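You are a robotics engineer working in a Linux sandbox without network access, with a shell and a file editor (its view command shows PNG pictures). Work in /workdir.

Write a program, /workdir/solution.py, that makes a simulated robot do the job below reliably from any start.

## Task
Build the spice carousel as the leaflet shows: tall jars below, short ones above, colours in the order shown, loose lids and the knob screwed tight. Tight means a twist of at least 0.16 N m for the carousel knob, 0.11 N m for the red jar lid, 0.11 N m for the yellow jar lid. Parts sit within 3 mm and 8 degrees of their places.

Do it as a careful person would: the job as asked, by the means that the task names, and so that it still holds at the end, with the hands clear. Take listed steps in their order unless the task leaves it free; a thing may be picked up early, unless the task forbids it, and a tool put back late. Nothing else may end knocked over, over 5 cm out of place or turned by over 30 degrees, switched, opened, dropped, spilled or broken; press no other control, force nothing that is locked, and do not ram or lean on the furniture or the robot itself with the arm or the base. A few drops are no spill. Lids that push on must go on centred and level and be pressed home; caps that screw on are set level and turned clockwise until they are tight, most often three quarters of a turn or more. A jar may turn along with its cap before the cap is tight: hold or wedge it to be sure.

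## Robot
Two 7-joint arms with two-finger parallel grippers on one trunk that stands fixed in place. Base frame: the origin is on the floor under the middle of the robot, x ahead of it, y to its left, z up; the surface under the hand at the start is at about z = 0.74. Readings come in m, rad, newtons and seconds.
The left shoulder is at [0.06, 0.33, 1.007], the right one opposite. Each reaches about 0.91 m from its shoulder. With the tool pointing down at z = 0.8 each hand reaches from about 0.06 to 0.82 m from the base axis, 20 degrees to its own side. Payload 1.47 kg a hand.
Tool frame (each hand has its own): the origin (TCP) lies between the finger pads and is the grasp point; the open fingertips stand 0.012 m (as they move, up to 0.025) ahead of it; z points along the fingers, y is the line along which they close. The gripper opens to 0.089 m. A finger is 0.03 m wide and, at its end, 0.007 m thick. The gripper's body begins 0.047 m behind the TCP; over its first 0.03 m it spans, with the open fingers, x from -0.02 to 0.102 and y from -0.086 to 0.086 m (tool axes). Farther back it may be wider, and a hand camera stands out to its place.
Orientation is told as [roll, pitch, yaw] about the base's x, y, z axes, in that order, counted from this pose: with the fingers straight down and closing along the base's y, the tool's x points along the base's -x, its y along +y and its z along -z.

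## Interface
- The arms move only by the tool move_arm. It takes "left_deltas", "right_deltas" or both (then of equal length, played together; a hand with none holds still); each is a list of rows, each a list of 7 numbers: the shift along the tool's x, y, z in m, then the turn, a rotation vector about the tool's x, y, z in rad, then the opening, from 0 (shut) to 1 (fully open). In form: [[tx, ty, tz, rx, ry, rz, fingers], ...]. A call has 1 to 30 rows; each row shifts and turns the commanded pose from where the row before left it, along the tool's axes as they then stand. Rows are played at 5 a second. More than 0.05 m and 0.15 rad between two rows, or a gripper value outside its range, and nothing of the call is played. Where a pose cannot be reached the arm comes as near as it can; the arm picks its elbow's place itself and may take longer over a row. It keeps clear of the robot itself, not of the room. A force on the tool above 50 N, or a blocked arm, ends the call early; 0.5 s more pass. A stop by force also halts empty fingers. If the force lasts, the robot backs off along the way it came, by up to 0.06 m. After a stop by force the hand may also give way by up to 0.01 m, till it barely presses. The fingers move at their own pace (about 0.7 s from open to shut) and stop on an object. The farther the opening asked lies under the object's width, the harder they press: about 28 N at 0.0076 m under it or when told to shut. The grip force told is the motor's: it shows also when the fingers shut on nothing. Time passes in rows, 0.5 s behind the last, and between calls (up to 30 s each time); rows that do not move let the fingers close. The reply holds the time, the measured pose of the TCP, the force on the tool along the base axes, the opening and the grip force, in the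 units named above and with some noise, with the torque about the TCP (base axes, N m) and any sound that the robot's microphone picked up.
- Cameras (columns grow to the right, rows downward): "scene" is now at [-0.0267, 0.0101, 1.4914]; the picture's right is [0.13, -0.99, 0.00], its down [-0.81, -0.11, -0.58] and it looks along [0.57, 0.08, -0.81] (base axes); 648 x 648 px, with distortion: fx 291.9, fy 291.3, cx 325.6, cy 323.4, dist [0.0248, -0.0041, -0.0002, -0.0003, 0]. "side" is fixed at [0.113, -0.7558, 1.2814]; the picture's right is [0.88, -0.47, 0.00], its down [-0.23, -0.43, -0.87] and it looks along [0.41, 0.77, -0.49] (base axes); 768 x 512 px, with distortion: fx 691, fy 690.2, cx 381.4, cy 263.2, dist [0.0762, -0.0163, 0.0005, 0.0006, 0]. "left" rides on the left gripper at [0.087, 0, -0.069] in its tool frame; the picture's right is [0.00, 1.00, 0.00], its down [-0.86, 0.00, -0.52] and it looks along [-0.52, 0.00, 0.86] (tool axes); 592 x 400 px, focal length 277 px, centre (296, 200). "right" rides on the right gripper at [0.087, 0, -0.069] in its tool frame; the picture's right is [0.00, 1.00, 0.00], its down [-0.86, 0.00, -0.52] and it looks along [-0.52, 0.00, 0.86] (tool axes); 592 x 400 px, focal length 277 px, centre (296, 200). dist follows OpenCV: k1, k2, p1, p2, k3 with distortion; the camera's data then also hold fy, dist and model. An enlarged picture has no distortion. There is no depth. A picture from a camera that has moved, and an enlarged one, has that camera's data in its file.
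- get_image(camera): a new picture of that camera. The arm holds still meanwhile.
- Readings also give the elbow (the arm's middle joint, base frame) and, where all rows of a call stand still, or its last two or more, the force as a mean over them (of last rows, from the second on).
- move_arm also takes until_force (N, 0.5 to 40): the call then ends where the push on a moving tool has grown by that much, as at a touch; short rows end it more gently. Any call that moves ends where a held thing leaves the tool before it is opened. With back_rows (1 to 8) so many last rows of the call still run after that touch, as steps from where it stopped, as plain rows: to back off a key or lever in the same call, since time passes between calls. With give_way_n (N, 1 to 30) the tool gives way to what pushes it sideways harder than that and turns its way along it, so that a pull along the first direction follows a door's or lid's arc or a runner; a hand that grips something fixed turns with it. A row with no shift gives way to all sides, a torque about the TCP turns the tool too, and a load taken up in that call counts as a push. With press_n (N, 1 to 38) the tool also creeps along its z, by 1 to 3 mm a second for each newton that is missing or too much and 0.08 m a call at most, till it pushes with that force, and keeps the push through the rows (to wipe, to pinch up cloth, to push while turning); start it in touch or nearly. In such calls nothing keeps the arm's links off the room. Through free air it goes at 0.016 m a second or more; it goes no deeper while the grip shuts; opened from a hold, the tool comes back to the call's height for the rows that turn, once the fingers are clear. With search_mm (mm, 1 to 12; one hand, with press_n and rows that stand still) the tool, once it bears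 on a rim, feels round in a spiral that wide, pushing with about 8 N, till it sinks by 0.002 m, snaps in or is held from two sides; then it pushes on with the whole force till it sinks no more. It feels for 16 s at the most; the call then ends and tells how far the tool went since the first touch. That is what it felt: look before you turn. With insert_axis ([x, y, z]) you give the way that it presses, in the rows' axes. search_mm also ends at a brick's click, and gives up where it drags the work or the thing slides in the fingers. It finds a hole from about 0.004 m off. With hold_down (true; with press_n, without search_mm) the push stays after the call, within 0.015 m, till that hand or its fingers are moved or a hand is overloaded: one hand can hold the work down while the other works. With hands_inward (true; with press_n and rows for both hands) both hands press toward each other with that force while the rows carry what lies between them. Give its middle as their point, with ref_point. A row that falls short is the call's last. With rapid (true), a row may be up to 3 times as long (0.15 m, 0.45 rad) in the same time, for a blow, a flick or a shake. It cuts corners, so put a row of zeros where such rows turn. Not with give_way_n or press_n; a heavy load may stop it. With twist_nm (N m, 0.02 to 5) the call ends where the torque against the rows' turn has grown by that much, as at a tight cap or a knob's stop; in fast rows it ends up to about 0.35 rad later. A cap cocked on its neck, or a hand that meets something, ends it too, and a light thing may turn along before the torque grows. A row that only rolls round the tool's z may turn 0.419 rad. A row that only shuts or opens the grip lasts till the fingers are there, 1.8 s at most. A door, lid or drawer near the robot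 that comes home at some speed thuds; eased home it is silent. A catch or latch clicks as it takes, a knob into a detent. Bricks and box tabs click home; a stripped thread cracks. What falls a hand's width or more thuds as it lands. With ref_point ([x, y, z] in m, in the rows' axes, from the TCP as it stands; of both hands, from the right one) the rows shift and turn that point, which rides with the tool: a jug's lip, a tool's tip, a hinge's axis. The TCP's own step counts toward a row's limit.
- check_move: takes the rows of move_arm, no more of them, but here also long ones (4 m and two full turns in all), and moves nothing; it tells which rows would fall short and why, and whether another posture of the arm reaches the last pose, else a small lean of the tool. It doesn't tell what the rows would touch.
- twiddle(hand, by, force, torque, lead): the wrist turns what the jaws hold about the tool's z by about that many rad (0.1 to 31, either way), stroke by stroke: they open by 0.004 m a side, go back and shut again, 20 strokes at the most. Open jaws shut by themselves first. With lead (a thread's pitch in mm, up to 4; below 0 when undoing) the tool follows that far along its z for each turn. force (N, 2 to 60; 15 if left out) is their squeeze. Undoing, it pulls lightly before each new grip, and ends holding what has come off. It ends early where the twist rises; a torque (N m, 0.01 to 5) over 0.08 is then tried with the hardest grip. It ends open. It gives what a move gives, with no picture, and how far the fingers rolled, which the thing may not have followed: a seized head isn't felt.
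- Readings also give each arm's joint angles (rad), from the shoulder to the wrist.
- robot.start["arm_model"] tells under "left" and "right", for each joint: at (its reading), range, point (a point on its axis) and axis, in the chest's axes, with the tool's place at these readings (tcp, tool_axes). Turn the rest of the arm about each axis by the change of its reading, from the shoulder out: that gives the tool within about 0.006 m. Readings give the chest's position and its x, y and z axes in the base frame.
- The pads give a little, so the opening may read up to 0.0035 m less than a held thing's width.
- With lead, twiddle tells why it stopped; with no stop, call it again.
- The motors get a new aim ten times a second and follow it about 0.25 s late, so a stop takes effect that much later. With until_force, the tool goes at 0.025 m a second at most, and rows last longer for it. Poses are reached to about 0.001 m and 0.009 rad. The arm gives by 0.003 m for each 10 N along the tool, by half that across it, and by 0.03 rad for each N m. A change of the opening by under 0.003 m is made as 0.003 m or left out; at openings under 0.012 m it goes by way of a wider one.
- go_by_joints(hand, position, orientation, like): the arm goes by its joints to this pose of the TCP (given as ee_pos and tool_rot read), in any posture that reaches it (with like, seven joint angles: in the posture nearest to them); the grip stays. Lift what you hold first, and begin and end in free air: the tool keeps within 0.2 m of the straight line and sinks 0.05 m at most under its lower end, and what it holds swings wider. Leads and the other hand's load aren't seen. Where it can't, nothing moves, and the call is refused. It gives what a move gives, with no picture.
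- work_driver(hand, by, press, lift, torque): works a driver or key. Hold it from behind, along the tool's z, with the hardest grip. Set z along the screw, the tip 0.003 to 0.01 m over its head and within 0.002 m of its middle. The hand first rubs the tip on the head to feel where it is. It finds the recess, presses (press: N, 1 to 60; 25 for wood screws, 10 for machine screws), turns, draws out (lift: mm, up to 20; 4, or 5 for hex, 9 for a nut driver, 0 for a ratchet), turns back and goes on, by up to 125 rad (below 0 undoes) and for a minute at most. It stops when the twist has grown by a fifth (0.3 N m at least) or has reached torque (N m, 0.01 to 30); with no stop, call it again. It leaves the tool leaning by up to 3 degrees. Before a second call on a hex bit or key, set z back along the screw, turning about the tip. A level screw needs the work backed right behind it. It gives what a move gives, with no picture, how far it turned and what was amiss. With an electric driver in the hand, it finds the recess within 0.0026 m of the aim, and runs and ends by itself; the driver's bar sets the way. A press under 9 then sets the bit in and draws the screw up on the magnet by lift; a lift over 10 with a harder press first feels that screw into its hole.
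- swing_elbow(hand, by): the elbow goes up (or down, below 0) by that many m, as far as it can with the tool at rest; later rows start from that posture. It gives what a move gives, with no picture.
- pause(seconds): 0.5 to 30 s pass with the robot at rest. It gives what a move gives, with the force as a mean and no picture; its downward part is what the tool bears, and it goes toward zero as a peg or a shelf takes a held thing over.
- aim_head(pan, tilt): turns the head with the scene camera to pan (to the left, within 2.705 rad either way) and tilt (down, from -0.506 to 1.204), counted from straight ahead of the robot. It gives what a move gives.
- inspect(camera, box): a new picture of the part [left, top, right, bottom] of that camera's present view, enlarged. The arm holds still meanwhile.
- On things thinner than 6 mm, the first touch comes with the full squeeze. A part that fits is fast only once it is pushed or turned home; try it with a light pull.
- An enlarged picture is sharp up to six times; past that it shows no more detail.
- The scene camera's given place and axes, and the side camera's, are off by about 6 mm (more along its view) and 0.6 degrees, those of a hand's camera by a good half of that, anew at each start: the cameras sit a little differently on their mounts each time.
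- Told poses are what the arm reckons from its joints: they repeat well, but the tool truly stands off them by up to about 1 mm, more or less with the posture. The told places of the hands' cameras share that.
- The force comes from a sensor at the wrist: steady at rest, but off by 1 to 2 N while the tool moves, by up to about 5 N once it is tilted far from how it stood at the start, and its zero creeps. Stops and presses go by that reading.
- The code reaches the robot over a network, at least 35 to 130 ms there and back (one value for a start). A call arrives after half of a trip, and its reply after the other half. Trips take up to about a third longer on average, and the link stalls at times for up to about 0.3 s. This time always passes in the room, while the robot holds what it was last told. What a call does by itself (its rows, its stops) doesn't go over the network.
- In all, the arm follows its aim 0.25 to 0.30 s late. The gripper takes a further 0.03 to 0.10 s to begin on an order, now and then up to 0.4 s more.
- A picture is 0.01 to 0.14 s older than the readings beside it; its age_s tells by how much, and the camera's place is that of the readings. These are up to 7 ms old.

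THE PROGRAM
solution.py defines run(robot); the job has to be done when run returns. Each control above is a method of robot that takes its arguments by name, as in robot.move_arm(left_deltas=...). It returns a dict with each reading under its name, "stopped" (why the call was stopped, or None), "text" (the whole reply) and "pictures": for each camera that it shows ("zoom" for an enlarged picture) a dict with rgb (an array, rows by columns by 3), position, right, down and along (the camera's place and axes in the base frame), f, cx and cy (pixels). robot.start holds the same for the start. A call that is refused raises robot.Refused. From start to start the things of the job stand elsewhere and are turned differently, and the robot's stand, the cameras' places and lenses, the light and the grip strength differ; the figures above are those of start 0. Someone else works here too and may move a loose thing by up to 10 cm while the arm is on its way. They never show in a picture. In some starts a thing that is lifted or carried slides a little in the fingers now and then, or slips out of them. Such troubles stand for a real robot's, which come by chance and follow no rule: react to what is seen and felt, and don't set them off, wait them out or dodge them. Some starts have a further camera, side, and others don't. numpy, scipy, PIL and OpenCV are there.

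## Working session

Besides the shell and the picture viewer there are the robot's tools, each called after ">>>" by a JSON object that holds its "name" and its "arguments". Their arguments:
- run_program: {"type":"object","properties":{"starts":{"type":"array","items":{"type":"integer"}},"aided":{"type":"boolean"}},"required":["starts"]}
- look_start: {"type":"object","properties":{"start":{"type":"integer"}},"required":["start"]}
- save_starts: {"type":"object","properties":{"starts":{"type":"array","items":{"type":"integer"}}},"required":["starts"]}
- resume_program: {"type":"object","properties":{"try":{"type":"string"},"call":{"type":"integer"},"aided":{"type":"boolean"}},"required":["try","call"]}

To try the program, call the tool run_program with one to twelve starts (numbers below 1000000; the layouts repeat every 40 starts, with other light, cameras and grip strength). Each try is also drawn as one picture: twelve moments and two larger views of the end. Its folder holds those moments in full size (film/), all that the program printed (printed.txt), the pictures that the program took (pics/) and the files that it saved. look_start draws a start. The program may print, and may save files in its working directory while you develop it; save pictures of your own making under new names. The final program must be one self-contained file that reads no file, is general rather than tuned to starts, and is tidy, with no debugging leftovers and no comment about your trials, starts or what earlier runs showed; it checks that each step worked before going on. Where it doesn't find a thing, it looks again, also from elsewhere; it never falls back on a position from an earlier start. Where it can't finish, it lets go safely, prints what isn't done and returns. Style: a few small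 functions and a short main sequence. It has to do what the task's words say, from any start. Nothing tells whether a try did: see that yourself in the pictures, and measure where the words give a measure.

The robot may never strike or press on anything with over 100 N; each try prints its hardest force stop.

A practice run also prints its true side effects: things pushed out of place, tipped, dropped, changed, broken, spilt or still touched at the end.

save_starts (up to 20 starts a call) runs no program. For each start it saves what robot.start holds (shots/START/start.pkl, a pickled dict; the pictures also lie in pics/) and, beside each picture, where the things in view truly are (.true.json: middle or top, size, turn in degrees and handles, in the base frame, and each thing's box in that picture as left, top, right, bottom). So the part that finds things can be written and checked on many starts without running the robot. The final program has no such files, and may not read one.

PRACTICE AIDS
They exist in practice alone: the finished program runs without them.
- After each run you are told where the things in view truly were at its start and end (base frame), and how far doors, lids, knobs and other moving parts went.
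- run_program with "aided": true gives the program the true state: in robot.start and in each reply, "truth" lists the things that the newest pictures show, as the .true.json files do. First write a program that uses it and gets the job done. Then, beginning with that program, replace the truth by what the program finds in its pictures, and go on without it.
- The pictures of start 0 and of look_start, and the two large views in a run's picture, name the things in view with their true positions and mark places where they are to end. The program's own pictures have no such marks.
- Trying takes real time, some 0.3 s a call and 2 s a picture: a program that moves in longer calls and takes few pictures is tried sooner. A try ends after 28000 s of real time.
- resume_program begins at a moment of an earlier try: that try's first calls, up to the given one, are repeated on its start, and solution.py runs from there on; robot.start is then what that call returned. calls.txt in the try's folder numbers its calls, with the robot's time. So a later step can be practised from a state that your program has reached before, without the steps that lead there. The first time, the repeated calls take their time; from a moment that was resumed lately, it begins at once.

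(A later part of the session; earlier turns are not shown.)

>>> {"name": "run_program", "arguments": {"starts": [173,174,175,176,177,178,179,180,181,182,183,184]}}

```text
start 173: the program ran to its end; ended at 2352 s after 1523 calls; force stops 0; side effects: none; picture: runs/069_start173/film.png
truly, at the start (base frame, m): carousel foot middle [0.772, -0.043, 0.831], turned -91.0 degrees; glide ring middle [0.522, 0.081, 0.75], turned -166.0 degrees; spacer sleeve middle [0.592, -0.138, 0.781], turned -17.0 degrees; carousel tray middle [0.866, 0.188, 0.761], turned -8.0 degrees; paprika jar middle [0.661, 0.338, 0.787], turned 126.0 degrees; cumin jar middle [0.644, 0.08, 0.787], turned 94.0 degrees; oregano jar middle [0.581, 0.446, 0.779], turned 37.0 degrees; salt jar middle [0.543, 0.279, 0.788], turned -164.0 degrees; pepper jar middle [0.748, 0.353, 0.788], turned -56.0 degrees; garlic jar middle [0.537, 0.177, 0.788], turned -105.0 degrees; carousel tray middle [0.778, -0.258, 0.761], turned -91.0 degrees; chili jar middle [0.629, -0.192, 0.772], turned -94.0 degrees; turmeric jar middle [0.539, -0.393, 0.773], turned -33.0 degrees; coriander jar middle [0.702, -0.422, 0.773], turned 129.0 degrees; thyme jar middle [0.636, -0.4, 0.773], turned 94.0 degrees; cloves jar middle [0.558, -0.279, 0.773], turned 131.0 degrees
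truly, at the end (base frame, m): carousel foot middle [0.772, -0.043, 0.831], turned -91.0 degrees; glide ring middle [0.773, -0.042, 0.768], turned -93.0 degrees; spacer sleeve middle [0.772, -0.042, 0.837], turned 30.0 degrees; carousel tray middle [0.772, -0.042, 0.787], turned -9.0 degrees; paprika jar middle [0.719, -0.063, 0.818], turned 159.0 degrees; cumin jar middle [0.763, -0.099, 0.818], turned -165.0 degrees; oregano jar middle [0.816, -0.079, 0.819], turned 158.0 degrees; salt jar middle [0.827, -0.022, 0.819], turned 56.0 degrees; pepper jar middle [0.782, 0.016, 0.819], turned -147.0 degrees; garlic jar middle [0.728, -0.005, 0.819], turned -104.0 degrees; carousel tray middle [0.773, -0.042, 0.887], turned -69.0 degrees; chili jar middle [0.719, -0.062, 0.903], turned -83.0 degrees; turmeric jar middle [0.764, -0.101, 0.904], turned 11.0 degrees; coriander jar middle [0.818, -0.08, 0.904], turned -83.0 degrees; thyme jar middle [0.828, -0.022, 0.904], turned -90.0 degrees; cloves jar middle [0.783, 0.014, 0.904], turned -8.0 degrees
DONE troubles 3 resurveys 4

start 174: the program ran to its end; ended at 3120 s after 1867 calls; force stops 0; side effects: none; picture: runs/069_start174/film.png
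truly, at the start (base frame, m): carousel foot middle [0.802, 0.099, 0.831], turned -157.0 degrees; glide ring middle [0.652, 0.106, 0.75], turned -91.0 degrees; spacer sleeve middle [0.559, -0.277, 0.781], turned 167.0 degrees; carousel tray middle [0.858, 0.345, 0.761], turned -114.0 degrees; paprika jar middle [0.596, 0.12, 0.787], turned -99.0 degrees; cumin jar middle [0.559, 0.486, 0.787], turned -43.0 degrees; oregano jar middle [0.624, 0.492, 0.788], turned -91.0 degrees; salt jar middle [0.528, 0.389, 0.788], turned 33.0 degrees; pepper jar middle [0.572, 0.007, 0.788], turned 27.0 degrees; garlic jar middle [0.7, 0.443, 0.788], turned -171.0 degrees; carousel tray middle [0.788, -0.116, 0.761], turned 98.0 degrees; chili jar middle [0.739, -0.314, 0.772], turned -108.0 degrees; turmeric jar middle [0.638, -0.213, 0.773], turned 73.0 degrees; coriander jar middle [0.65, -0.054, 0.773], turned -118.0 degrees; thyme jar middle [0.664, -0.393, 0.77], turned 96.0 degrees; cloves jar middle [0.546, -0.203, 0.773], turned -29.0 degrees
truly, at the end (base frame, m): carousel foot middle [0.802, 0.099, 0.831], turned -157.0 degrees; glide ring middle [0.802, 0.099, 0.768], turned -166.0 degrees; spacer sleeve middle [0.801, 0.099, 0.837], turned -128.0 degrees; carousel tray middle [0.802, 0.1, 0.787], turned -164.0 degrees; paprika jar middle [0.746, 0.113, 0.818], turned -66.0 degrees; cumin jar middle [0.761, 0.058, 0.818], turned 27.0 degrees; oregano jar middle [0.819, 0.044, 0.819], turned 170.0 degrees; salt jar middle [0.859, 0.087, 0.819], turned -45.0 degrees; pepper jar middle [0.842, 0.141, 0.819], turned -84.0 degrees; garlic jar middle [0.787, 0.156, 0.819], turned 108.0 degrees; carousel tray middle [0.802, 0.1, 0.887], turned -44.0 degrees; chili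 jar middle [0.747, 0.114, 0.903], turned 27.0 degrees; turmeric jar middle [0.761, 0.058, 0.904], turned 111.0 degrees; coriander jar middle [0.819, 0.044, 0.904], turned -51.0 degrees; thyme jar middle [0.858, 0.087, 0.904], turned -24.0 degrees; cloves jar middle [0.843, 0.143, 0.904], turned -164.0 degrees
DONE troubles 6 resurveys 7

start 175: the program ran to its end; ended at 2492 s after 1646 calls; force stops 0; side effects: none; picture: runs/069_start175/film.png
truly, at the start (base frame, m): carousel foot middle [0.738, 0.05, 0.831], turned -88.0 degrees; glide ring middle [0.466, 0.373, 0.75], turned 163.0 degrees; spacer sleeve middle [0.629, -0.265, 0.781], turned 65.0 degrees; carousel tray middle [0.755, 0.273, 0.761], turned 13.0 degrees; paprika jar middle [0.596, 0.324, 0.787], turned 171.0 degrees; cumin jar middle [0.603, 0.164, 0.787], turned 97.0 degrees; oregano jar middle [0.495, 0.44, 0.788], turned 96.0 degrees; salt jar middle [0.645, 0.457, 0.788], turned 151.0 degrees; pepper jar middle [0.521, 0.201, 0.788], turned 134.0 degrees; garlic jar middle [0.518, 0.281, 0.788], turned 134.0 degrees; carousel tray middle [0.757, -0.164, 0.761], turned -88.0 degrees; chili jar middle [0.718, -0.306, 0.772], turned -22.0 degrees; turmeric jar middle [0.518, -0.126, 0.773], turned -168.0 degrees; coriander jar middle [0.525, 0.132, 0.773], turned 93.0 degrees; thyme jar middle [0.494, -0.275, 0.773], turned -88.0 degrees; cloves jar middle [0.639, -0.333, 0.773], turned 146.0 degrees
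truly, at the end (base frame, m): carousel foot middle [0.737, 0.051, 0.831], turned -88.0 degrees; glide ring middle [0.737, 0.051, 0.768], turned 37.0 degrees; spacer sleeve middle [0.737, 0.051, 0.837], turned 76.0 degrees; carousel tray middle [0.738, 0.05, 0.787], turned 150.0 degrees; paprika jar middle [0.68, 0.051, 0.818], turned 159.0 degrees; cumin jar middle [0.708, 0.0, 0.818], turned 161.0 degrees; oregano jar middle [0.767, 0.0, 0.819], turned -159.0 degrees; salt jar middle [0.796, 0.05, 0.819], turned -34.0 degrees; pepper jar middle [0.767, 0.1, 0.819], turned 18.0 degrees; garlic jar middle [0.709, 0.1, 0.819], turned 52.0 degrees; carousel tray middle [0.738, 0.051, 0.887], turned 89.0 degrees; chili jar middle [0.68, 0.053, 0.903], turned -19.0 degrees; turmeric jar middle [0.706, 0.001, 0.904], turned -132.0 degrees; coriander jar middle [0.767, 0.0, 0.904], turned -126.0 degrees; thyme jar middle [0.796, 0.05, 0.904], turned 92.0 degrees; cloves jar middle [0.768, 0.101, 0.904], turned 34.0 degrees
DONE troubles 5 resurveys 5

start 176: the program ran to its end; ended at 2698 s after 1775 calls; force stops 0; side effects: none; picture: runs/069_start176/film.png
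truly, at the start (base frame, m): carousel foot middle [0.635, -0.051, 0.831], turned -91.0 degrees; glide ring middle [0.506, -0.008, 0.75], turned -91.0 degrees; spacer sleeve middle [0.501, 0.161, 0.781], turned -57.0 degrees; carousel tray middle [0.716, 0.192, 0.761], turned 179.0 degrees; paprika jar middle [0.613, 0.329, 0.787], turned -166.0 degrees; cumin jar middle [0.508, 0.072, 0.787], turned 94.0 degrees; oregano jar middle [0.454, 0.389, 0.788], turned -4.0 degrees; salt jar middle [0.46, 0.325, 0.788], turned 177.0 degrees; pepper jar middle [0.429, 0.114, 0.788], turned 131.0 degrees; garlic jar middle [0.575, 0.162, 0.788], turned 158.0 degrees; carousel tray middle [0.64, -0.266, 0.761], turned -91.0 degrees; chili jar middle [0.486, -0.23, 0.772], turned 63.0 degrees; turmeric jar middle [0.45, -0.494, 0.772], turned 180.0 degrees; coriander jar middle [0.639, -0.39, 0.773], turned -173.0 degrees; thyme jar middle [0.531, -0.406, 0.773], turned 178.0 degrees; cloves jar middle [0.395, -0.287, 0.773], turned 113.0 degrees
truly, at the end (base frame, m): carousel foot middle [0.693, 0.0, 0.831], turned -89.0 degrees; glide ring middle [0.693, 0.001, 0.768], turned 20.0 degrees; spacer sleeve middle [0.693, 0.0, 0.837], turned -45.0 degrees; carousel tray middle [0.693, 0.0, 0.787], turned 155.0 degrees; paprika jar middle [0.635, -0.005, 0.818], turned -167.0 degrees; cumin jar middle [0.67, -0.052, 0.818], turned 169.0 degrees; oregano jar middle [0.727, -0.047, 0.819], turned 147.0 degrees; salt jar middle [0.752, 0.006, 0.819], turned 46.0 degrees; pepper jar middle [0.717, 0.054, 0.819], turned 45.0 degrees; garlic jar middle [0.66, 0.049, 0.819], turned 160.0 degrees; carousel tray middle [0.693, 0.0, 0.887], turned -84.0 degrees; chili jar middle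 [0.637, -0.007, 0.903], turned 77.0 degrees; turmeric jar middle [0.67, -0.053, 0.904], turned -132.0 degrees; coriander jar middle [0.728, -0.046, 0.904], turned -47.0 degrees; thyme jar middle [0.751, 0.005, 0.904], turned -6.0 degrees; cloves jar middle [0.717, 0.052, 0.904], turned -39.0 degrees
DONE troubles 7 resurveys 7

start 177: the program ran to its end; ended at 2840 s after 1751 calls; force stops 0; side effects: none; picture: runs/069_start177/film.png
truly, at the start (base frame, m): carousel foot middle [0.691, 0.047, 0.831], turned -91.0 degrees; glide ring middle [0.561, 0.089, 0.75], turned -91.0 degrees; spacer sleeve middle [0.449, 0.184, 0.781], turned -31.0 degrees; carousel tray middle [0.704, 0.262, 0.761], turned -91.0 degrees; paprika jar middle [0.671, 0.394, 0.787], turned 117.0 degrees; cumin jar middle [0.507, 0.266, 0.787], turned -80.0 degrees; oregano jar middle [0.556, 0.337, 0.788], turned -130.0 degrees; salt jar middle [0.452, 0.344, 0.788], turned 11.0 degrees; pepper jar middle [0.586, 0.48, 0.788], turned -115.0 degrees; garlic jar middle [0.492, 0.45, 0.788], turned 44.0 degrees; carousel tray middle [0.698, -0.168, 0.761], turned -91.0 degrees; chili jar middle [0.585, -0.399, 0.77], turned 0.0 degrees; turmeric jar middle [0.683, -0.306, 0.773], turned 78.0 degrees; coriander jar middle [0.53, 0.186, 0.773], turned -92.0 degrees; thyme jar middle [0.493, -0.328, 0.773], turned -43.0 degrees; cloves jar middle [0.526, -0.219, 0.773], turned -86.0 degrees
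truly, at the end (base frame, m): carousel foot middle [0.691, 0.047, 0.831], turned -91.0 degrees; glide ring middle [0.691, 0.047, 0.768], turned 113.0 degrees; spacer sleeve middle [0.691, 0.047, 0.837], turned -62.0 degrees; carousel tray middle [0.691, 0.047, 0.787], turned -106.0 degrees; paprika jar middle [0.649, 0.007, 0.818], turned 153.0 degrees; cumin jar middle [0.705, -0.009, 0.818], turned 32.0 degrees; oregano jar middle [0.747, 0.032, 0.819], turned 86.0 degrees; salt jar middle [0.733, 0.088, 0.819], turned -156.0 degrees; pepper jar middle [0.677, 0.103, 0.819], turned -178.0 degrees; garlic jar middle [0.635, 0.062, 0.819], turned -4.0 degrees; carousel tray middle [0.691, 0.048, 0.887], turned -106.0 degrees; chili jar middle [0.649, 0.009, 0.903], turned 109.0 degrees; turmeric jar middle [0.706, -0.008, 0.904], turned -155.0 degrees; coriander jar middle [0.748, 0.032, 0.904], turned 89.0 degrees; thyme jar middle [0.733, 0.089, 0.904], turned 171.0 degrees; cloves jar middle [0.677, 0.105, 0.904], turned -177.0 degrees
DONE troubles 5 resurveys 5

start 178: the program ran to its end; ended at 958 s after 445 calls; force stops 0; side effects: none; picture: runs/069_start178/film.png
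truly, at the start (base frame, m): carousel foot middle [0.747, -0.045, 0.831], turned -90.0 degrees; glide ring middle [0.617, -0.005, 0.75], turned -90.0 degrees; spacer sleeve middle [0.555, -0.265, 0.781], turned 147.0 degrees; carousel tray middle [0.771, 0.196, 0.761], turned -7.0 degrees; paprika jar middle [0.581, 0.201, 0.787], turned -33.0 degrees; cumin jar middle [0.62, 0.132, 0.787], turned 10.0 degrees; oregano jar middle [0.69, 0.359, 0.788], turned 118.0 degrees; salt jar middle [0.604, 0.335, 0.788], turned 46.0 degrees; pepper jar middle [0.505, 0.364, 0.788], turned -84.0 degrees; garlic jar middle [0.511, 0.201, 0.788], turned 164.0 degrees; carousel tray middle [0.783, -0.293, 0.761], turned -91.0 degrees; chili jar middle [0.494, -0.434, 0.772], turned 172.0 degrees; turmeric jar middle [0.621, -0.233, 0.773], turned -97.0 degrees; coriander jar middle [0.617, -0.165, 0.773], turned -117.0 degrees; thyme jar middle [0.616, -0.502, 0.77], turned -47.0 degrees; cloves jar middle [0.504, -0.334, 0.773], turned 37.0 degrees
truly, at the end (base frame, m): carousel foot middle [0.746, -0.045, 0.831], turned -90.0 degrees; glide ring middle [0.747, -0.045, 0.768], turned -103.0 degrees; spacer sleeve middle [0.555, -0.265, 0.781], turned 147.0 degrees; carousel tray middle [0.746, -0.045, 0.788], turned -70.0 degrees; paprika jar middle [0.581, 0.201, 0.787], turned -33.0 degrees; cumin jar middle [0.602, 0.151, 0.787], turned -2.0 degrees; oregano jar middle [0.758, 0.014, 0.817], turned 35.0 degrees; salt jar middle [0.919, 0.159, 0.767], turned 14.0 degrees; pepper jar middle [0.505, 0.364, 0.788], turned -84.0 degrees; garlic jar middle [0.511, 0.201, 0.788], turned 164.0 degrees; carousel tray middle [0.783, -0.293, 0.761], turned -91.0 degrees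; chili jar middle [0.494, -0.434, 0.772], turned 172.0 degrees; turmeric jar middle [0.621, -0.233, 0.773], turned -97.0 degrees; coriander jar middle [0.617, -0.165, 0.773], turned -117.0 degrees; thyme jar middle [0.616, -0.502, 0.77], turned -47.0 degrees; cloves jar middle [0.504, -0.334, 0.773], turned 37.0 degrees
FAILED 4 tall jars troubles 4 resurveys 3

start 179: the program ran to its end; ended at 1713 s after 985 calls; force stops 0; side effects: none; picture: runs/069_start179/film.png
truly, at the start (base frame, m): carousel foot middle [0.745, 0.011, 0.831], turned -87.0 degrees; glide ring middle [0.831, 0.152, 0.75], turned -31.0 degrees; spacer sleeve middle [0.673, 0.15, 0.781], turned 160.0 degrees; carousel tray middle [0.752, 0.297, 0.761], turned 11.0 degrees; paprika jar middle [0.499, 0.392, 0.787], turned -133.0 degrees; cumin jar middle [0.61, 0.214, 0.787], turned -100.0 degrees; oregano jar middle [0.472, 0.305, 0.788], turned -93.0 degrees; salt jar middle [0.585, 0.393, 0.788], turned 126.0 degrees; pepper jar middle [0.499, 0.195, 0.788], turned -17.0 degrees; garlic jar middle [0.602, 0.283, 0.788], turned -81.0 degrees; carousel tray middle [0.765, -0.203, 0.761], turned -87.0 degrees; chili jar middle [0.575, -0.194, 0.772], turned 19.0 degrees; turmeric jar middle [0.513, -0.349, 0.773], turned -167.0 degrees; coriander jar middle [0.602, -0.064, 0.773], turned -73.0 degrees; thyme jar middle [0.601, -0.391, 0.773], turned -88.0 degrees; cloves jar middle [0.686, -0.364, 0.773], turned 145.0 degrees
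truly, at the end (base frame, m): carousel foot middle [0.745, 0.011, 0.831], turned -87.0 degrees; glide ring middle [0.745, 0.011, 0.768], turned 127.0 degrees; spacer sleeve middle [0.744, 0.011, 0.837], turned 137.0 degrees; carousel tray middle [0.745, 0.011, 0.787], turned -180.0 degrees; paprika jar middle [0.695, 0.04, 0.818], turned 159.0 degrees; cumin jar middle [0.695, -0.018, 0.818], turned -93.0 degrees; oregano jar middle [0.746, -0.047, 0.819], turned 5.0 degrees; salt jar middle [0.796, -0.018, 0.819], turned -105.0 degrees; pepper jar middle [0.795, 0.04, 0.819], turned -144.0 degrees; garlic jar middle [0.746, 0.069, 0.819], turned -177.0 degrees; carousel tray middle [0.745, 0.011, 0.887], turned -69.0 degrees; chili jar middle [0.575, -0.194, 0.772], turned 19.0 degrees; turmeric jar middle [0.513, -0.349, 0.773], turned -167.0 degrees; coriander jar middle [0.521, -0.063, 0.767], turned 93.0 degrees; thyme jar middle [0.731, -0.149, 0.773], turned 53.0 degrees; cloves jar middle [0.686, -0.364, 0.773], turned 145.0 degrees
FAILED 16 short jars troubles 6 resurveys 5

start 180: the program ran to its end; ended at 938 s after 567 calls; force stops 0; side effects: none; picture: runs/069_start180/film.png
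truly, at the start (base frame, m): carousel foot middle [0.665, 0.047, 0.831], turned -90.0 degrees; glide ring middle [0.535, 0.086, 0.75], turned -90.0 degrees; spacer sleeve middle [0.526, -0.011, 0.781], turned -119.0 degrees; carousel tray middle [0.68, 0.314, 0.761], turned 84.0 degrees; paprika jar middle [0.543, 0.215, 0.787], turned 52.0 degrees; cumin jar middle [0.472, 0.133, 0.787], turned 145.0 degrees; oregano jar middle [0.498, 0.337, 0.788], turned 53.0 degrees; salt jar middle [0.52, 0.512, 0.782], turned -151.0 degrees; pepper jar middle [0.409, 0.444, 0.788], turned -27.0 degrees; garlic jar middle [0.417, 0.268, 0.788], turned 101.0 degrees; carousel tray middle [0.677, -0.168, 0.761], turned -90.0 degrees; chili jar middle [0.532, -0.107, 0.772], turned -17.0 degrees; turmeric jar middle [0.431, -0.275, 0.773], turned 43.0 degrees; coriander jar middle [0.636, -0.329, 0.773], turned -173.0 degrees; thyme jar middle [0.535, -0.409, 0.77], turned 85.0 degrees; cloves jar middle [0.457, -0.194, 0.773], turned 132.0 degrees
truly, at the end (base frame, m): carousel foot middle [0.665, 0.047, 0.831], turned -90.0 degrees; glide ring middle [0.666, 0.048, 0.768], turned -174.0 degrees; spacer sleeve middle [0.526, -0.011, 0.781], turned -119.0 degrees; carousel tray middle [0.666, 0.047, 0.788], turned -68.0 degrees; paprika jar middle [0.432, 0.189, 0.767], turned -141.0 degrees; cumin jar middle [0.613, 0.024, 0.819], turned 176.0 degrees; oregano jar middle [0.659, -0.011, 0.818], turned 128.0 degrees; salt jar middle [0.712, 0.01, 0.817], turned -32.0 degrees; pepper jar middle [0.72, 0.068, 0.819], turned 162.0 degrees; garlic jar middle [0.486, 0.071, 0.767], turned 55.0 degrees; carousel tray middle [0.677, -0.168, 0.761], turned -90.0 degrees;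 chili jar middle [0.532, -0.107, 0.772], turned -17.0 degrees; turmeric jar middle [0.431, -0.275, 0.773], turned 43.0 degrees; coriander jar middle [0.636, -0.329, 0.773], turned -173.0 degrees; thyme jar middle [0.535, -0.409, 0.77], turned 85.0 degrees; cloves jar middle [0.457, -0.194, 0.773], turned 132.0 degrees
FAILED 7 tall jars troubles 5 resurveys 4

start 181: the program ran to its end; ended at 1928 s after 1300 calls; force stops 0; side effects: none; picture: runs/069_start181/film.png
truly, at the start (base frame, m): carousel foot middle [0.64, 0.007, 0.831], turned -92.0 degrees; glide ring middle [0.578, 0.349, 0.75], turned 104.0 degrees; spacer sleeve middle [0.408, 0.032, 0.781], turned -6.0 degrees; carousel tray middle [0.657, 0.222, 0.761], turned -92.0 degrees; paprika jar middle [0.515, 0.167, 0.787], turned -117.0 degrees; cumin jar middle [0.488, 0.411, 0.787], turned 172.0 degrees; oregano jar middle [0.643, 0.356, 0.788], turned -110.0 degrees; salt jar middle [0.428, 0.399, 0.788], turned 88.0 degrees; pepper jar middle [0.411, 0.173, 0.788], turned -48.0 degrees; garlic jar middle [0.393, 0.29, 0.788], turned 121.0 degrees; carousel tray middle [0.643, -0.208, 0.761], turned -92.0 degrees; chili jar middle [0.504, -0.189, 0.772], turned 93.0 degrees; turmeric jar middle [0.56, -0.395, 0.773], turned 163.0 degrees; coriander jar middle [0.402, -0.173, 0.773], turned 42.0 degrees; thyme jar middle [0.464, -0.411, 0.773], turned -15.0 degrees; cloves jar middle [0.378, -0.264, 0.773], turned 128.0 degrees
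truly, at the end (base frame, m): carousel foot middle [0.641, 0.007, 0.831], turned -92.0 degrees; glide ring middle [0.641, 0.008, 0.768], turned -84.0 degrees; spacer sleeve middle [0.642, 0.008, 0.837], turned 15.0 degrees; carousel tray middle [0.641, 0.007, 0.787], turned -55.0 degrees; paprika jar middle [0.594, -0.026, 0.818], turned -75.0 degrees; cumin jar middle [0.646, -0.052, 0.818], turned -100.0 degrees; oregano jar middle [0.694, -0.018, 0.819], turned 38.0 degrees; salt jar middle [0.688, 0.04, 0.819], turned -79.0 degrees; pepper jar middle [0.636, 0.064, 0.819], turned -110.0 degrees; garlic jar middle [0.587, 0.03, 0.819], turned 133.0 degrees; carousel tray middle [0.642, 0.008, 0.887], turned -58.0 degrees; chili jar middle [0.592, -0.022, 0.903], turned 120.0 degrees; turmeric jar middle [0.645, -0.05, 0.904], turned -114.0 degrees; coriander jar middle [0.694, -0.018, 0.904], turned 173.0 degrees; thyme jar middle [0.692, 0.039, 0.904], turned -167.0 degrees; cloves jar middle [0.64, 0.066, 0.904], turned 0.0 degrees
DONE troubles 0 resurveys 0

start 182: the program ran to its end; ended at 1431 s after 721 calls; force stops 0; side effects: none; picture: runs/069_start182/film.png
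truly, at the start (base frame, m): carousel foot middle [0.643, -0.02, 0.831], turned -5.0 degrees; glide ring middle [0.496, -0.094, 0.75], turned 122.0 degrees; spacer sleeve middle [0.375, -0.135, 0.781], turned 87.0 degrees; carousel tray middle [0.658, 0.186, 0.761], turned 20.0 degrees; paprika jar middle [0.581, 0.341, 0.787], turned 85.0 degrees; cumin jar middle [0.5, 0.22, 0.787], turned 99.0 degrees; oregano jar middle [0.38, 0.042, 0.788], turned -126.0 degrees; salt jar middle [0.395, 0.23, 0.788], turned -131.0 degrees; pepper jar middle [0.482, 0.153, 0.788], turned -9.0 degrees; garlic jar middle [0.404, 0.323, 0.788], turned 102.0 degrees; carousel tray middle [0.657, -0.263, 0.761], turned -87.0 degrees; chili jar middle [0.506, -0.247, 0.772], turned -89.0 degrees; turmeric jar middle [0.416, -0.384, 0.773], turned -81.0 degrees; coriander jar middle [0.512, -0.176, 0.773], turned -114.0 degrees; thyme jar middle [0.602, -0.444, 0.773], turned 1.0 degrees; cloves jar middle [0.444, -0.289, 0.773], turned 175.0 degrees
truly, at the end (base frame, m): carousel foot middle [0.573, 0.01, 0.831], turned -12.0 degrees; glide ring middle [0.573, 0.01, 0.768], turned -9.0 degrees; spacer sleeve middle [0.375, -0.135, 0.781], turned 87.0 degrees; carousel tray middle [0.573, 0.01, 0.788], turned -130.0 degrees; paprika jar middle [0.581, 0.341, 0.787], turned 85.0 degrees; cumin jar middle [0.606, -0.011, 0.822], turned -1.0 degrees; oregano jar middle [0.629, 0.03, 0.817], turned 100.0 degrees; salt jar middle [0.586, 0.067, 0.818], turned 167.0 degrees; pepper jar middle [0.511, 0.134, 0.767], turned -3.0 degrees; garlic jar middle [0.409, 0.164, 0.776], turned 115.0 degrees; carousel tray middle [0.657, -0.263, 0.761], turned -87.0 degrees; chili jar middle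 [0.506, -0.247, 0.772], turned -89.0 degrees; turmeric jar middle [0.416, -0.384, 0.773], turned -81.0 degrees; coriander jar middle [0.512, -0.176, 0.773], turned -114.0 degrees; thyme jar middle [0.602, -0.444, 0.773], turned 1.0 degrees; cloves jar middle [0.444, -0.289, 0.773], turned 175.0 degrees
FAILED 6 tall jars troubles 7 resurveys 6

start 183: the program ran to its end; ended at 1294 s after 679 calls; force stops 0; side effects: spice knob on the floor; picture: runs/069_start183/film.png
truly, at the start (base frame, m): carousel foot middle [0.801, 0.057, 0.831], turned 153.0 degrees; glide ring middle [0.659, 0.106, 0.75], turned -93.0 degrees; spacer sleeve middle [0.641, -0.24, 0.781], turned 60.0 degrees; carousel tray middle [0.807, 0.274, 0.761], turned -93.0 degrees; paprika jar middle [0.68, 0.384, 0.787], turned 41.0 degrees; cumin jar middle [0.58, 0.407, 0.787], turned -53.0 degrees; oregano jar middle [0.766, 0.41, 0.788], turned -174.0 degrees; salt jar middle [0.717, 0.477, 0.788], turned -73.0 degrees; pepper jar middle [0.573, 0.282, 0.788], turned 38.0 degrees; garlic jar middle [0.679, 0.277, 0.788], turned 49.0 degrees; carousel tray middle [0.779, -0.264, 0.761], turned -103.0 degrees; chili jar middle [0.647, -0.134, 0.772], turned 92.0 degrees; turmeric jar middle [0.56, -0.104, 0.773], turned 81.0 degrees; coriander jar middle [0.553, -0.216, 0.773], turned -97.0 degrees; thyme jar middle [0.639, -0.294, 0.773], turned 92.0 degrees; cloves jar middle [0.601, 0.089, 0.773], turned 84.0 degrees
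truly, at the end (base frame, m): carousel foot middle [0.721, 0.019, 0.831], turned 144.0 degrees; glide ring middle [0.721, 0.019, 0.768], turned 35.0 degrees; spacer sleeve middle [0.641, -0.24, 0.781], turned 60.0 degrees; carousel tray middle [0.721, 0.019, 0.788], turned 52.0 degrees; paprika jar middle [0.95, 0.098, 0.767], turned 155.0 degrees; cumin jar middle [0.668, -0.005, 0.817], turned -32.0 degrees; oregano jar middle [0.713, -0.041, 0.817], turned -71.0 degrees; salt jar middle [0.766, -0.018, 0.818], turned 32.0 degrees; pepper jar middle [0.573, 0.282, 0.788], turned 38.0 degrees; garlic jar middle [0.679, 0.277, 0.788], turned 49.0 degrees; carousel tray middle [0.779, -0.264, 0.761], turned -103.0 degrees; chili jar middle [0.647, -0.134, 0.772], turned 92.0 degrees; turmeric jar middle [0.56, -0.104, 0.773], turned 81.0 degrees; coriander jar middle [0.553, -0.216, 0.773], turned -97.0 degrees; thyme jar middle [0.639, -0.294, 0.773], turned 92.0 degrees; cloves jar middle [0.721, -0.141, 0.773], turned 61.0 degrees
FAILED 6 tall jars troubles 6 resurveys 5

start 184: the program ran to its end; ended at 2655 s after 1703 calls; force stops 0; side effects: none; picture: runs/069_start184/film.png
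truly, at the start (base frame, m): carousel foot middle [0.735, 0.112, 0.831], turned -90.0 degrees; glide ring middle [0.593, 0.231, 0.75], turned -113.0 degrees; spacer sleeve middle [0.829, -0.082, 0.781], turned -81.0 degrees; carousel tray middle [0.746, 0.315, 0.761], turned -177.0 degrees; paprika jar middle [0.614, 0.367, 0.787], turned 163.0 degrees; cumin jar middle [0.526, 0.095, 0.787], turned 72.0 degrees; oregano jar middle [0.667, 0.449, 0.788], turned 84.0 degrees; salt jar middle [0.546, 0.527, 0.788], turned 89.0 degrees; pepper jar middle [0.644, 0.619, 0.761], turned 176.0 degrees; garlic jar middle [0.533, 0.363, 0.788], turned -30.0 degrees; carousel tray middle [0.759, -0.22, 0.761], turned -171.0 degrees; chili jar middle [0.607, -0.089, 0.772], turned 95.0 degrees; turmeric jar middle [0.488, -0.235, 0.773], turned 113.0 degrees; coriander jar middle [0.544, 0.022, 0.773], turned -133.0 degrees; thyme jar middle [0.619, -0.295, 0.773], turned 56.0 degrees; cloves jar middle [0.485, -0.132, 0.773], turned -136.0 degrees
truly, at the end (base frame, m): carousel foot middle [0.735, 0.112, 0.831], turned -90.0 degrees; glide ring middle [0.736, 0.112, 0.768], turned 59.0 degrees; spacer sleeve middle [0.735, 0.112, 0.837], turned -82.0 degrees; carousel tray middle [0.736, 0.112, 0.787], turned 46.0 degrees; paprika jar middle [0.679, 0.096, 0.818], turned -143.0 degrees; cumin jar middle [0.721, 0.056, 0.818], turned 167.0 degrees; oregano jar middle [0.778, 0.07, 0.819], turned -72.0 degrees; salt jar middle [0.792, 0.127, 0.819], turned -83.0 degrees; pepper jar middle [0.75, 0.167, 0.819], turned 55.0 degrees; garlic jar middle [0.695, 0.152, 0.819], turned -47.0 degrees; carousel tray middle [0.735, 0.112, 0.887], turned -13.0 degrees; chili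 jar middle [0.679, 0.097, 0.903], turned 89.0 degrees; turmeric jar middle [0.722, 0.055, 0.904], turned 167.0 degrees; coriander jar middle [0.778, 0.072, 0.904], turned 87.0 degrees; thyme jar middle [0.79, 0.13, 0.904], turned -136.0 degrees; cloves jar middle [0.748, 0.169, 0.904], turned 100.0 degrees
DONE troubles 4 resurveys 4
```

```bash
cd /workdir; ls runs | tail -20; for r in runs/069_*; do echo "== $r"; grep -E "DROP|^Trouble|^FAILED|Not done" $r/log.txt | cut -c1-200; done
```

```text
068_start177
068_start178
068_start179
068_start180
068_start181
068_start182
068_start183
068_start184
069_start173
069_start174
069_start175
069_start176
069_start177
069_start178
069_start179
069_start180
069_start181
069_start182
069_start183
069_start184
== runs/069_start173
[100/22] DROP blue tall jar r 0.194 h 0.124
Trouble: dropped on purpose
[826/118] DROP red open short jar r 0.163 h 0.099
Trouble: dropped on purpose
Trouble: the red open short jar isn't where it should be
== runs/069_start174
[129/26] DROP blue tall jar r 0.075 h 0.083
Trouble: dropped on purpose
[174/40] DROP green tall jar r 0.077 h 0.083
Trouble: dropped on purpose
[1056/159] DROP green short jar r 0.045 h 0.22
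Trouble: dropped on purpose
[1218/188] DROP red open short jar r 0.058 h 0.218
Trouble: dropped on purpose
Trouble: can't find the red open short jar
Trouble: can't find the red open short jar
== runs/069_start175
[145/27] DROP yellow open tall jar r 0.119 h 0.077
Trouble: dropped on purpose
[325/58] DROP black tall jar r 0.073 h 0.145
Trouble: dropped on purpose
Trouble: the right arm was stopped: stopped in row 7 (right hand): the held thing left the tool; the commanded pose is now the measured one
[868/133] DROP white short jar r 0.293 h 0.09
Trouble: dropped on purpose
[966/153] DROP black short jar r 0.058 h 0.217
Trouble: dropped on purpose
== runs/069_start176
Trouble: the wood foot isn't where it should be
Trouble: the right arm falls short
[200/51] DROP green tall jar r 0.357 h 0.125
Trouble: dropped on purpose
[246/65] DROP blue tall jar r 0.063 h 0.084
Trouble: dropped on purpose
Trouble: the right arm falls short
[1051/171] DROP white short jar r 0.19 h 0.053
Trouble: dropped on purpose
[1301/211] DROP green short jar r 0.209 h 0.031
Trouble: dropped on purpose
== runs/069_start177
[126/25] DROP black tall jar r 0.186 h 0.061
Trouble: dropped on purpose
Trouble: the left arm was stopped: stopped in row 2 (left hand): the held thing left the tool; the commanded pose is now the measured one
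Trouble: the left arm was stopped: stopped in row 2 (left hand): the held thing left the tool; the commanded pose is now the measured one
Trouble: the left arm was stopped: stopped in row 2 (left hand): the held thing left the tool; the commanded pose is now the measured one
[621/126] DROP green tall jar r 0.094 h 0.12
Trouble: dropped on purpose
== runs/069_start178
[146/29] DROP blue tall jar r 0.073 h 0.153
Trouble: dropped on purpose
Trouble: can't find the blue tall jar
Trouble: can't find the blue tall jar
Trouble: can't find the blue tall jar
FAILED 4 tall jars troubles 4 resurveys 3
== runs/069_start179
Trouble: the left hand closed to 0.0000 m, not on something 0.0250 m wide
[235/47] DROP yellow open tall jar r 0.058 h 0.119
Trouble: dropped on purpose
[760/110] DROP blue short jar r 0.08 h 0.182
Trouble: dropped on purpose
[806/123] DROP green short jar r 0.1 h 0.174
Trouble: dropped on purpose
Trouble: can't find the green short jar
Trouble: can't find the green short jar
FAILED 16 short jars troubles 6 resurveys 5
== runs/069_start180
[100/22] DROP white tall jar r 0.1 h 0.095
Trouble: dropped on purpose
[306/55] DROP red open tall jar r 0.19 h 0.066
Trouble: dropped on purpose
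Trouble: the red open tall jar has slipped out of the hand
Trouble: the left arm was stopped: stopped in row 4 (left hand): the held thing left the tool; the commanded pose is now the measured one
Trouble: the hand met something on its way down to the red open tall jar
FAILED 7 tall jars troubles 5 resurveys 4
== runs/069_start181
== runs/069_start182
Trouble: the wood foot isn't where it should be
[134/35] DROP white tall jar r 0.218 h 0.126
Trouble: dropped on purpose
[235/64] DROP yellow open tall jar r 0.08 h 0.117
Trouble: dropped on purpose
[427/97] DROP black tall jar r 0.074 h 0.156
Trouble: dropped on purpose
Trouble: can't find the yellow open tall jar
Trouble: can't find the yellow open tall jar
Trouble: can't find the yellow open tall jar
FAILED 6 tall jars troubles 7 resurveys 6
== runs/069_start183
Trouble: the wood foot isn't where it should be
[248/48] DROP yellow open tall jar r 0.124 h 0.076
Trouble: dropped on purpose
[381/73] DROP red open tall jar r 0.242 h 0.125
Trouble: dropped on purpose
Trouble: can't find the wood knob, the red open tall jar
Trouble: can't find the wood knob, the red open tall jar
Trouble: can't find the wood knob, the red open tall jar
FAILED 6 tall jars troubles 6 resurveys 5
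== runs/069_start184
Trouble: the left arm falls short
[156/38] DROP green tall jar r 0.075 h 0.082
Trouble: dropped on purpose
[389/76] DROP white tall jar r 0.126 h 0.076
Trouble: dropped on purpose
[1044/157] DROP green short jar r 0.082 h 0.221
Trouble: dropped on purpose
```

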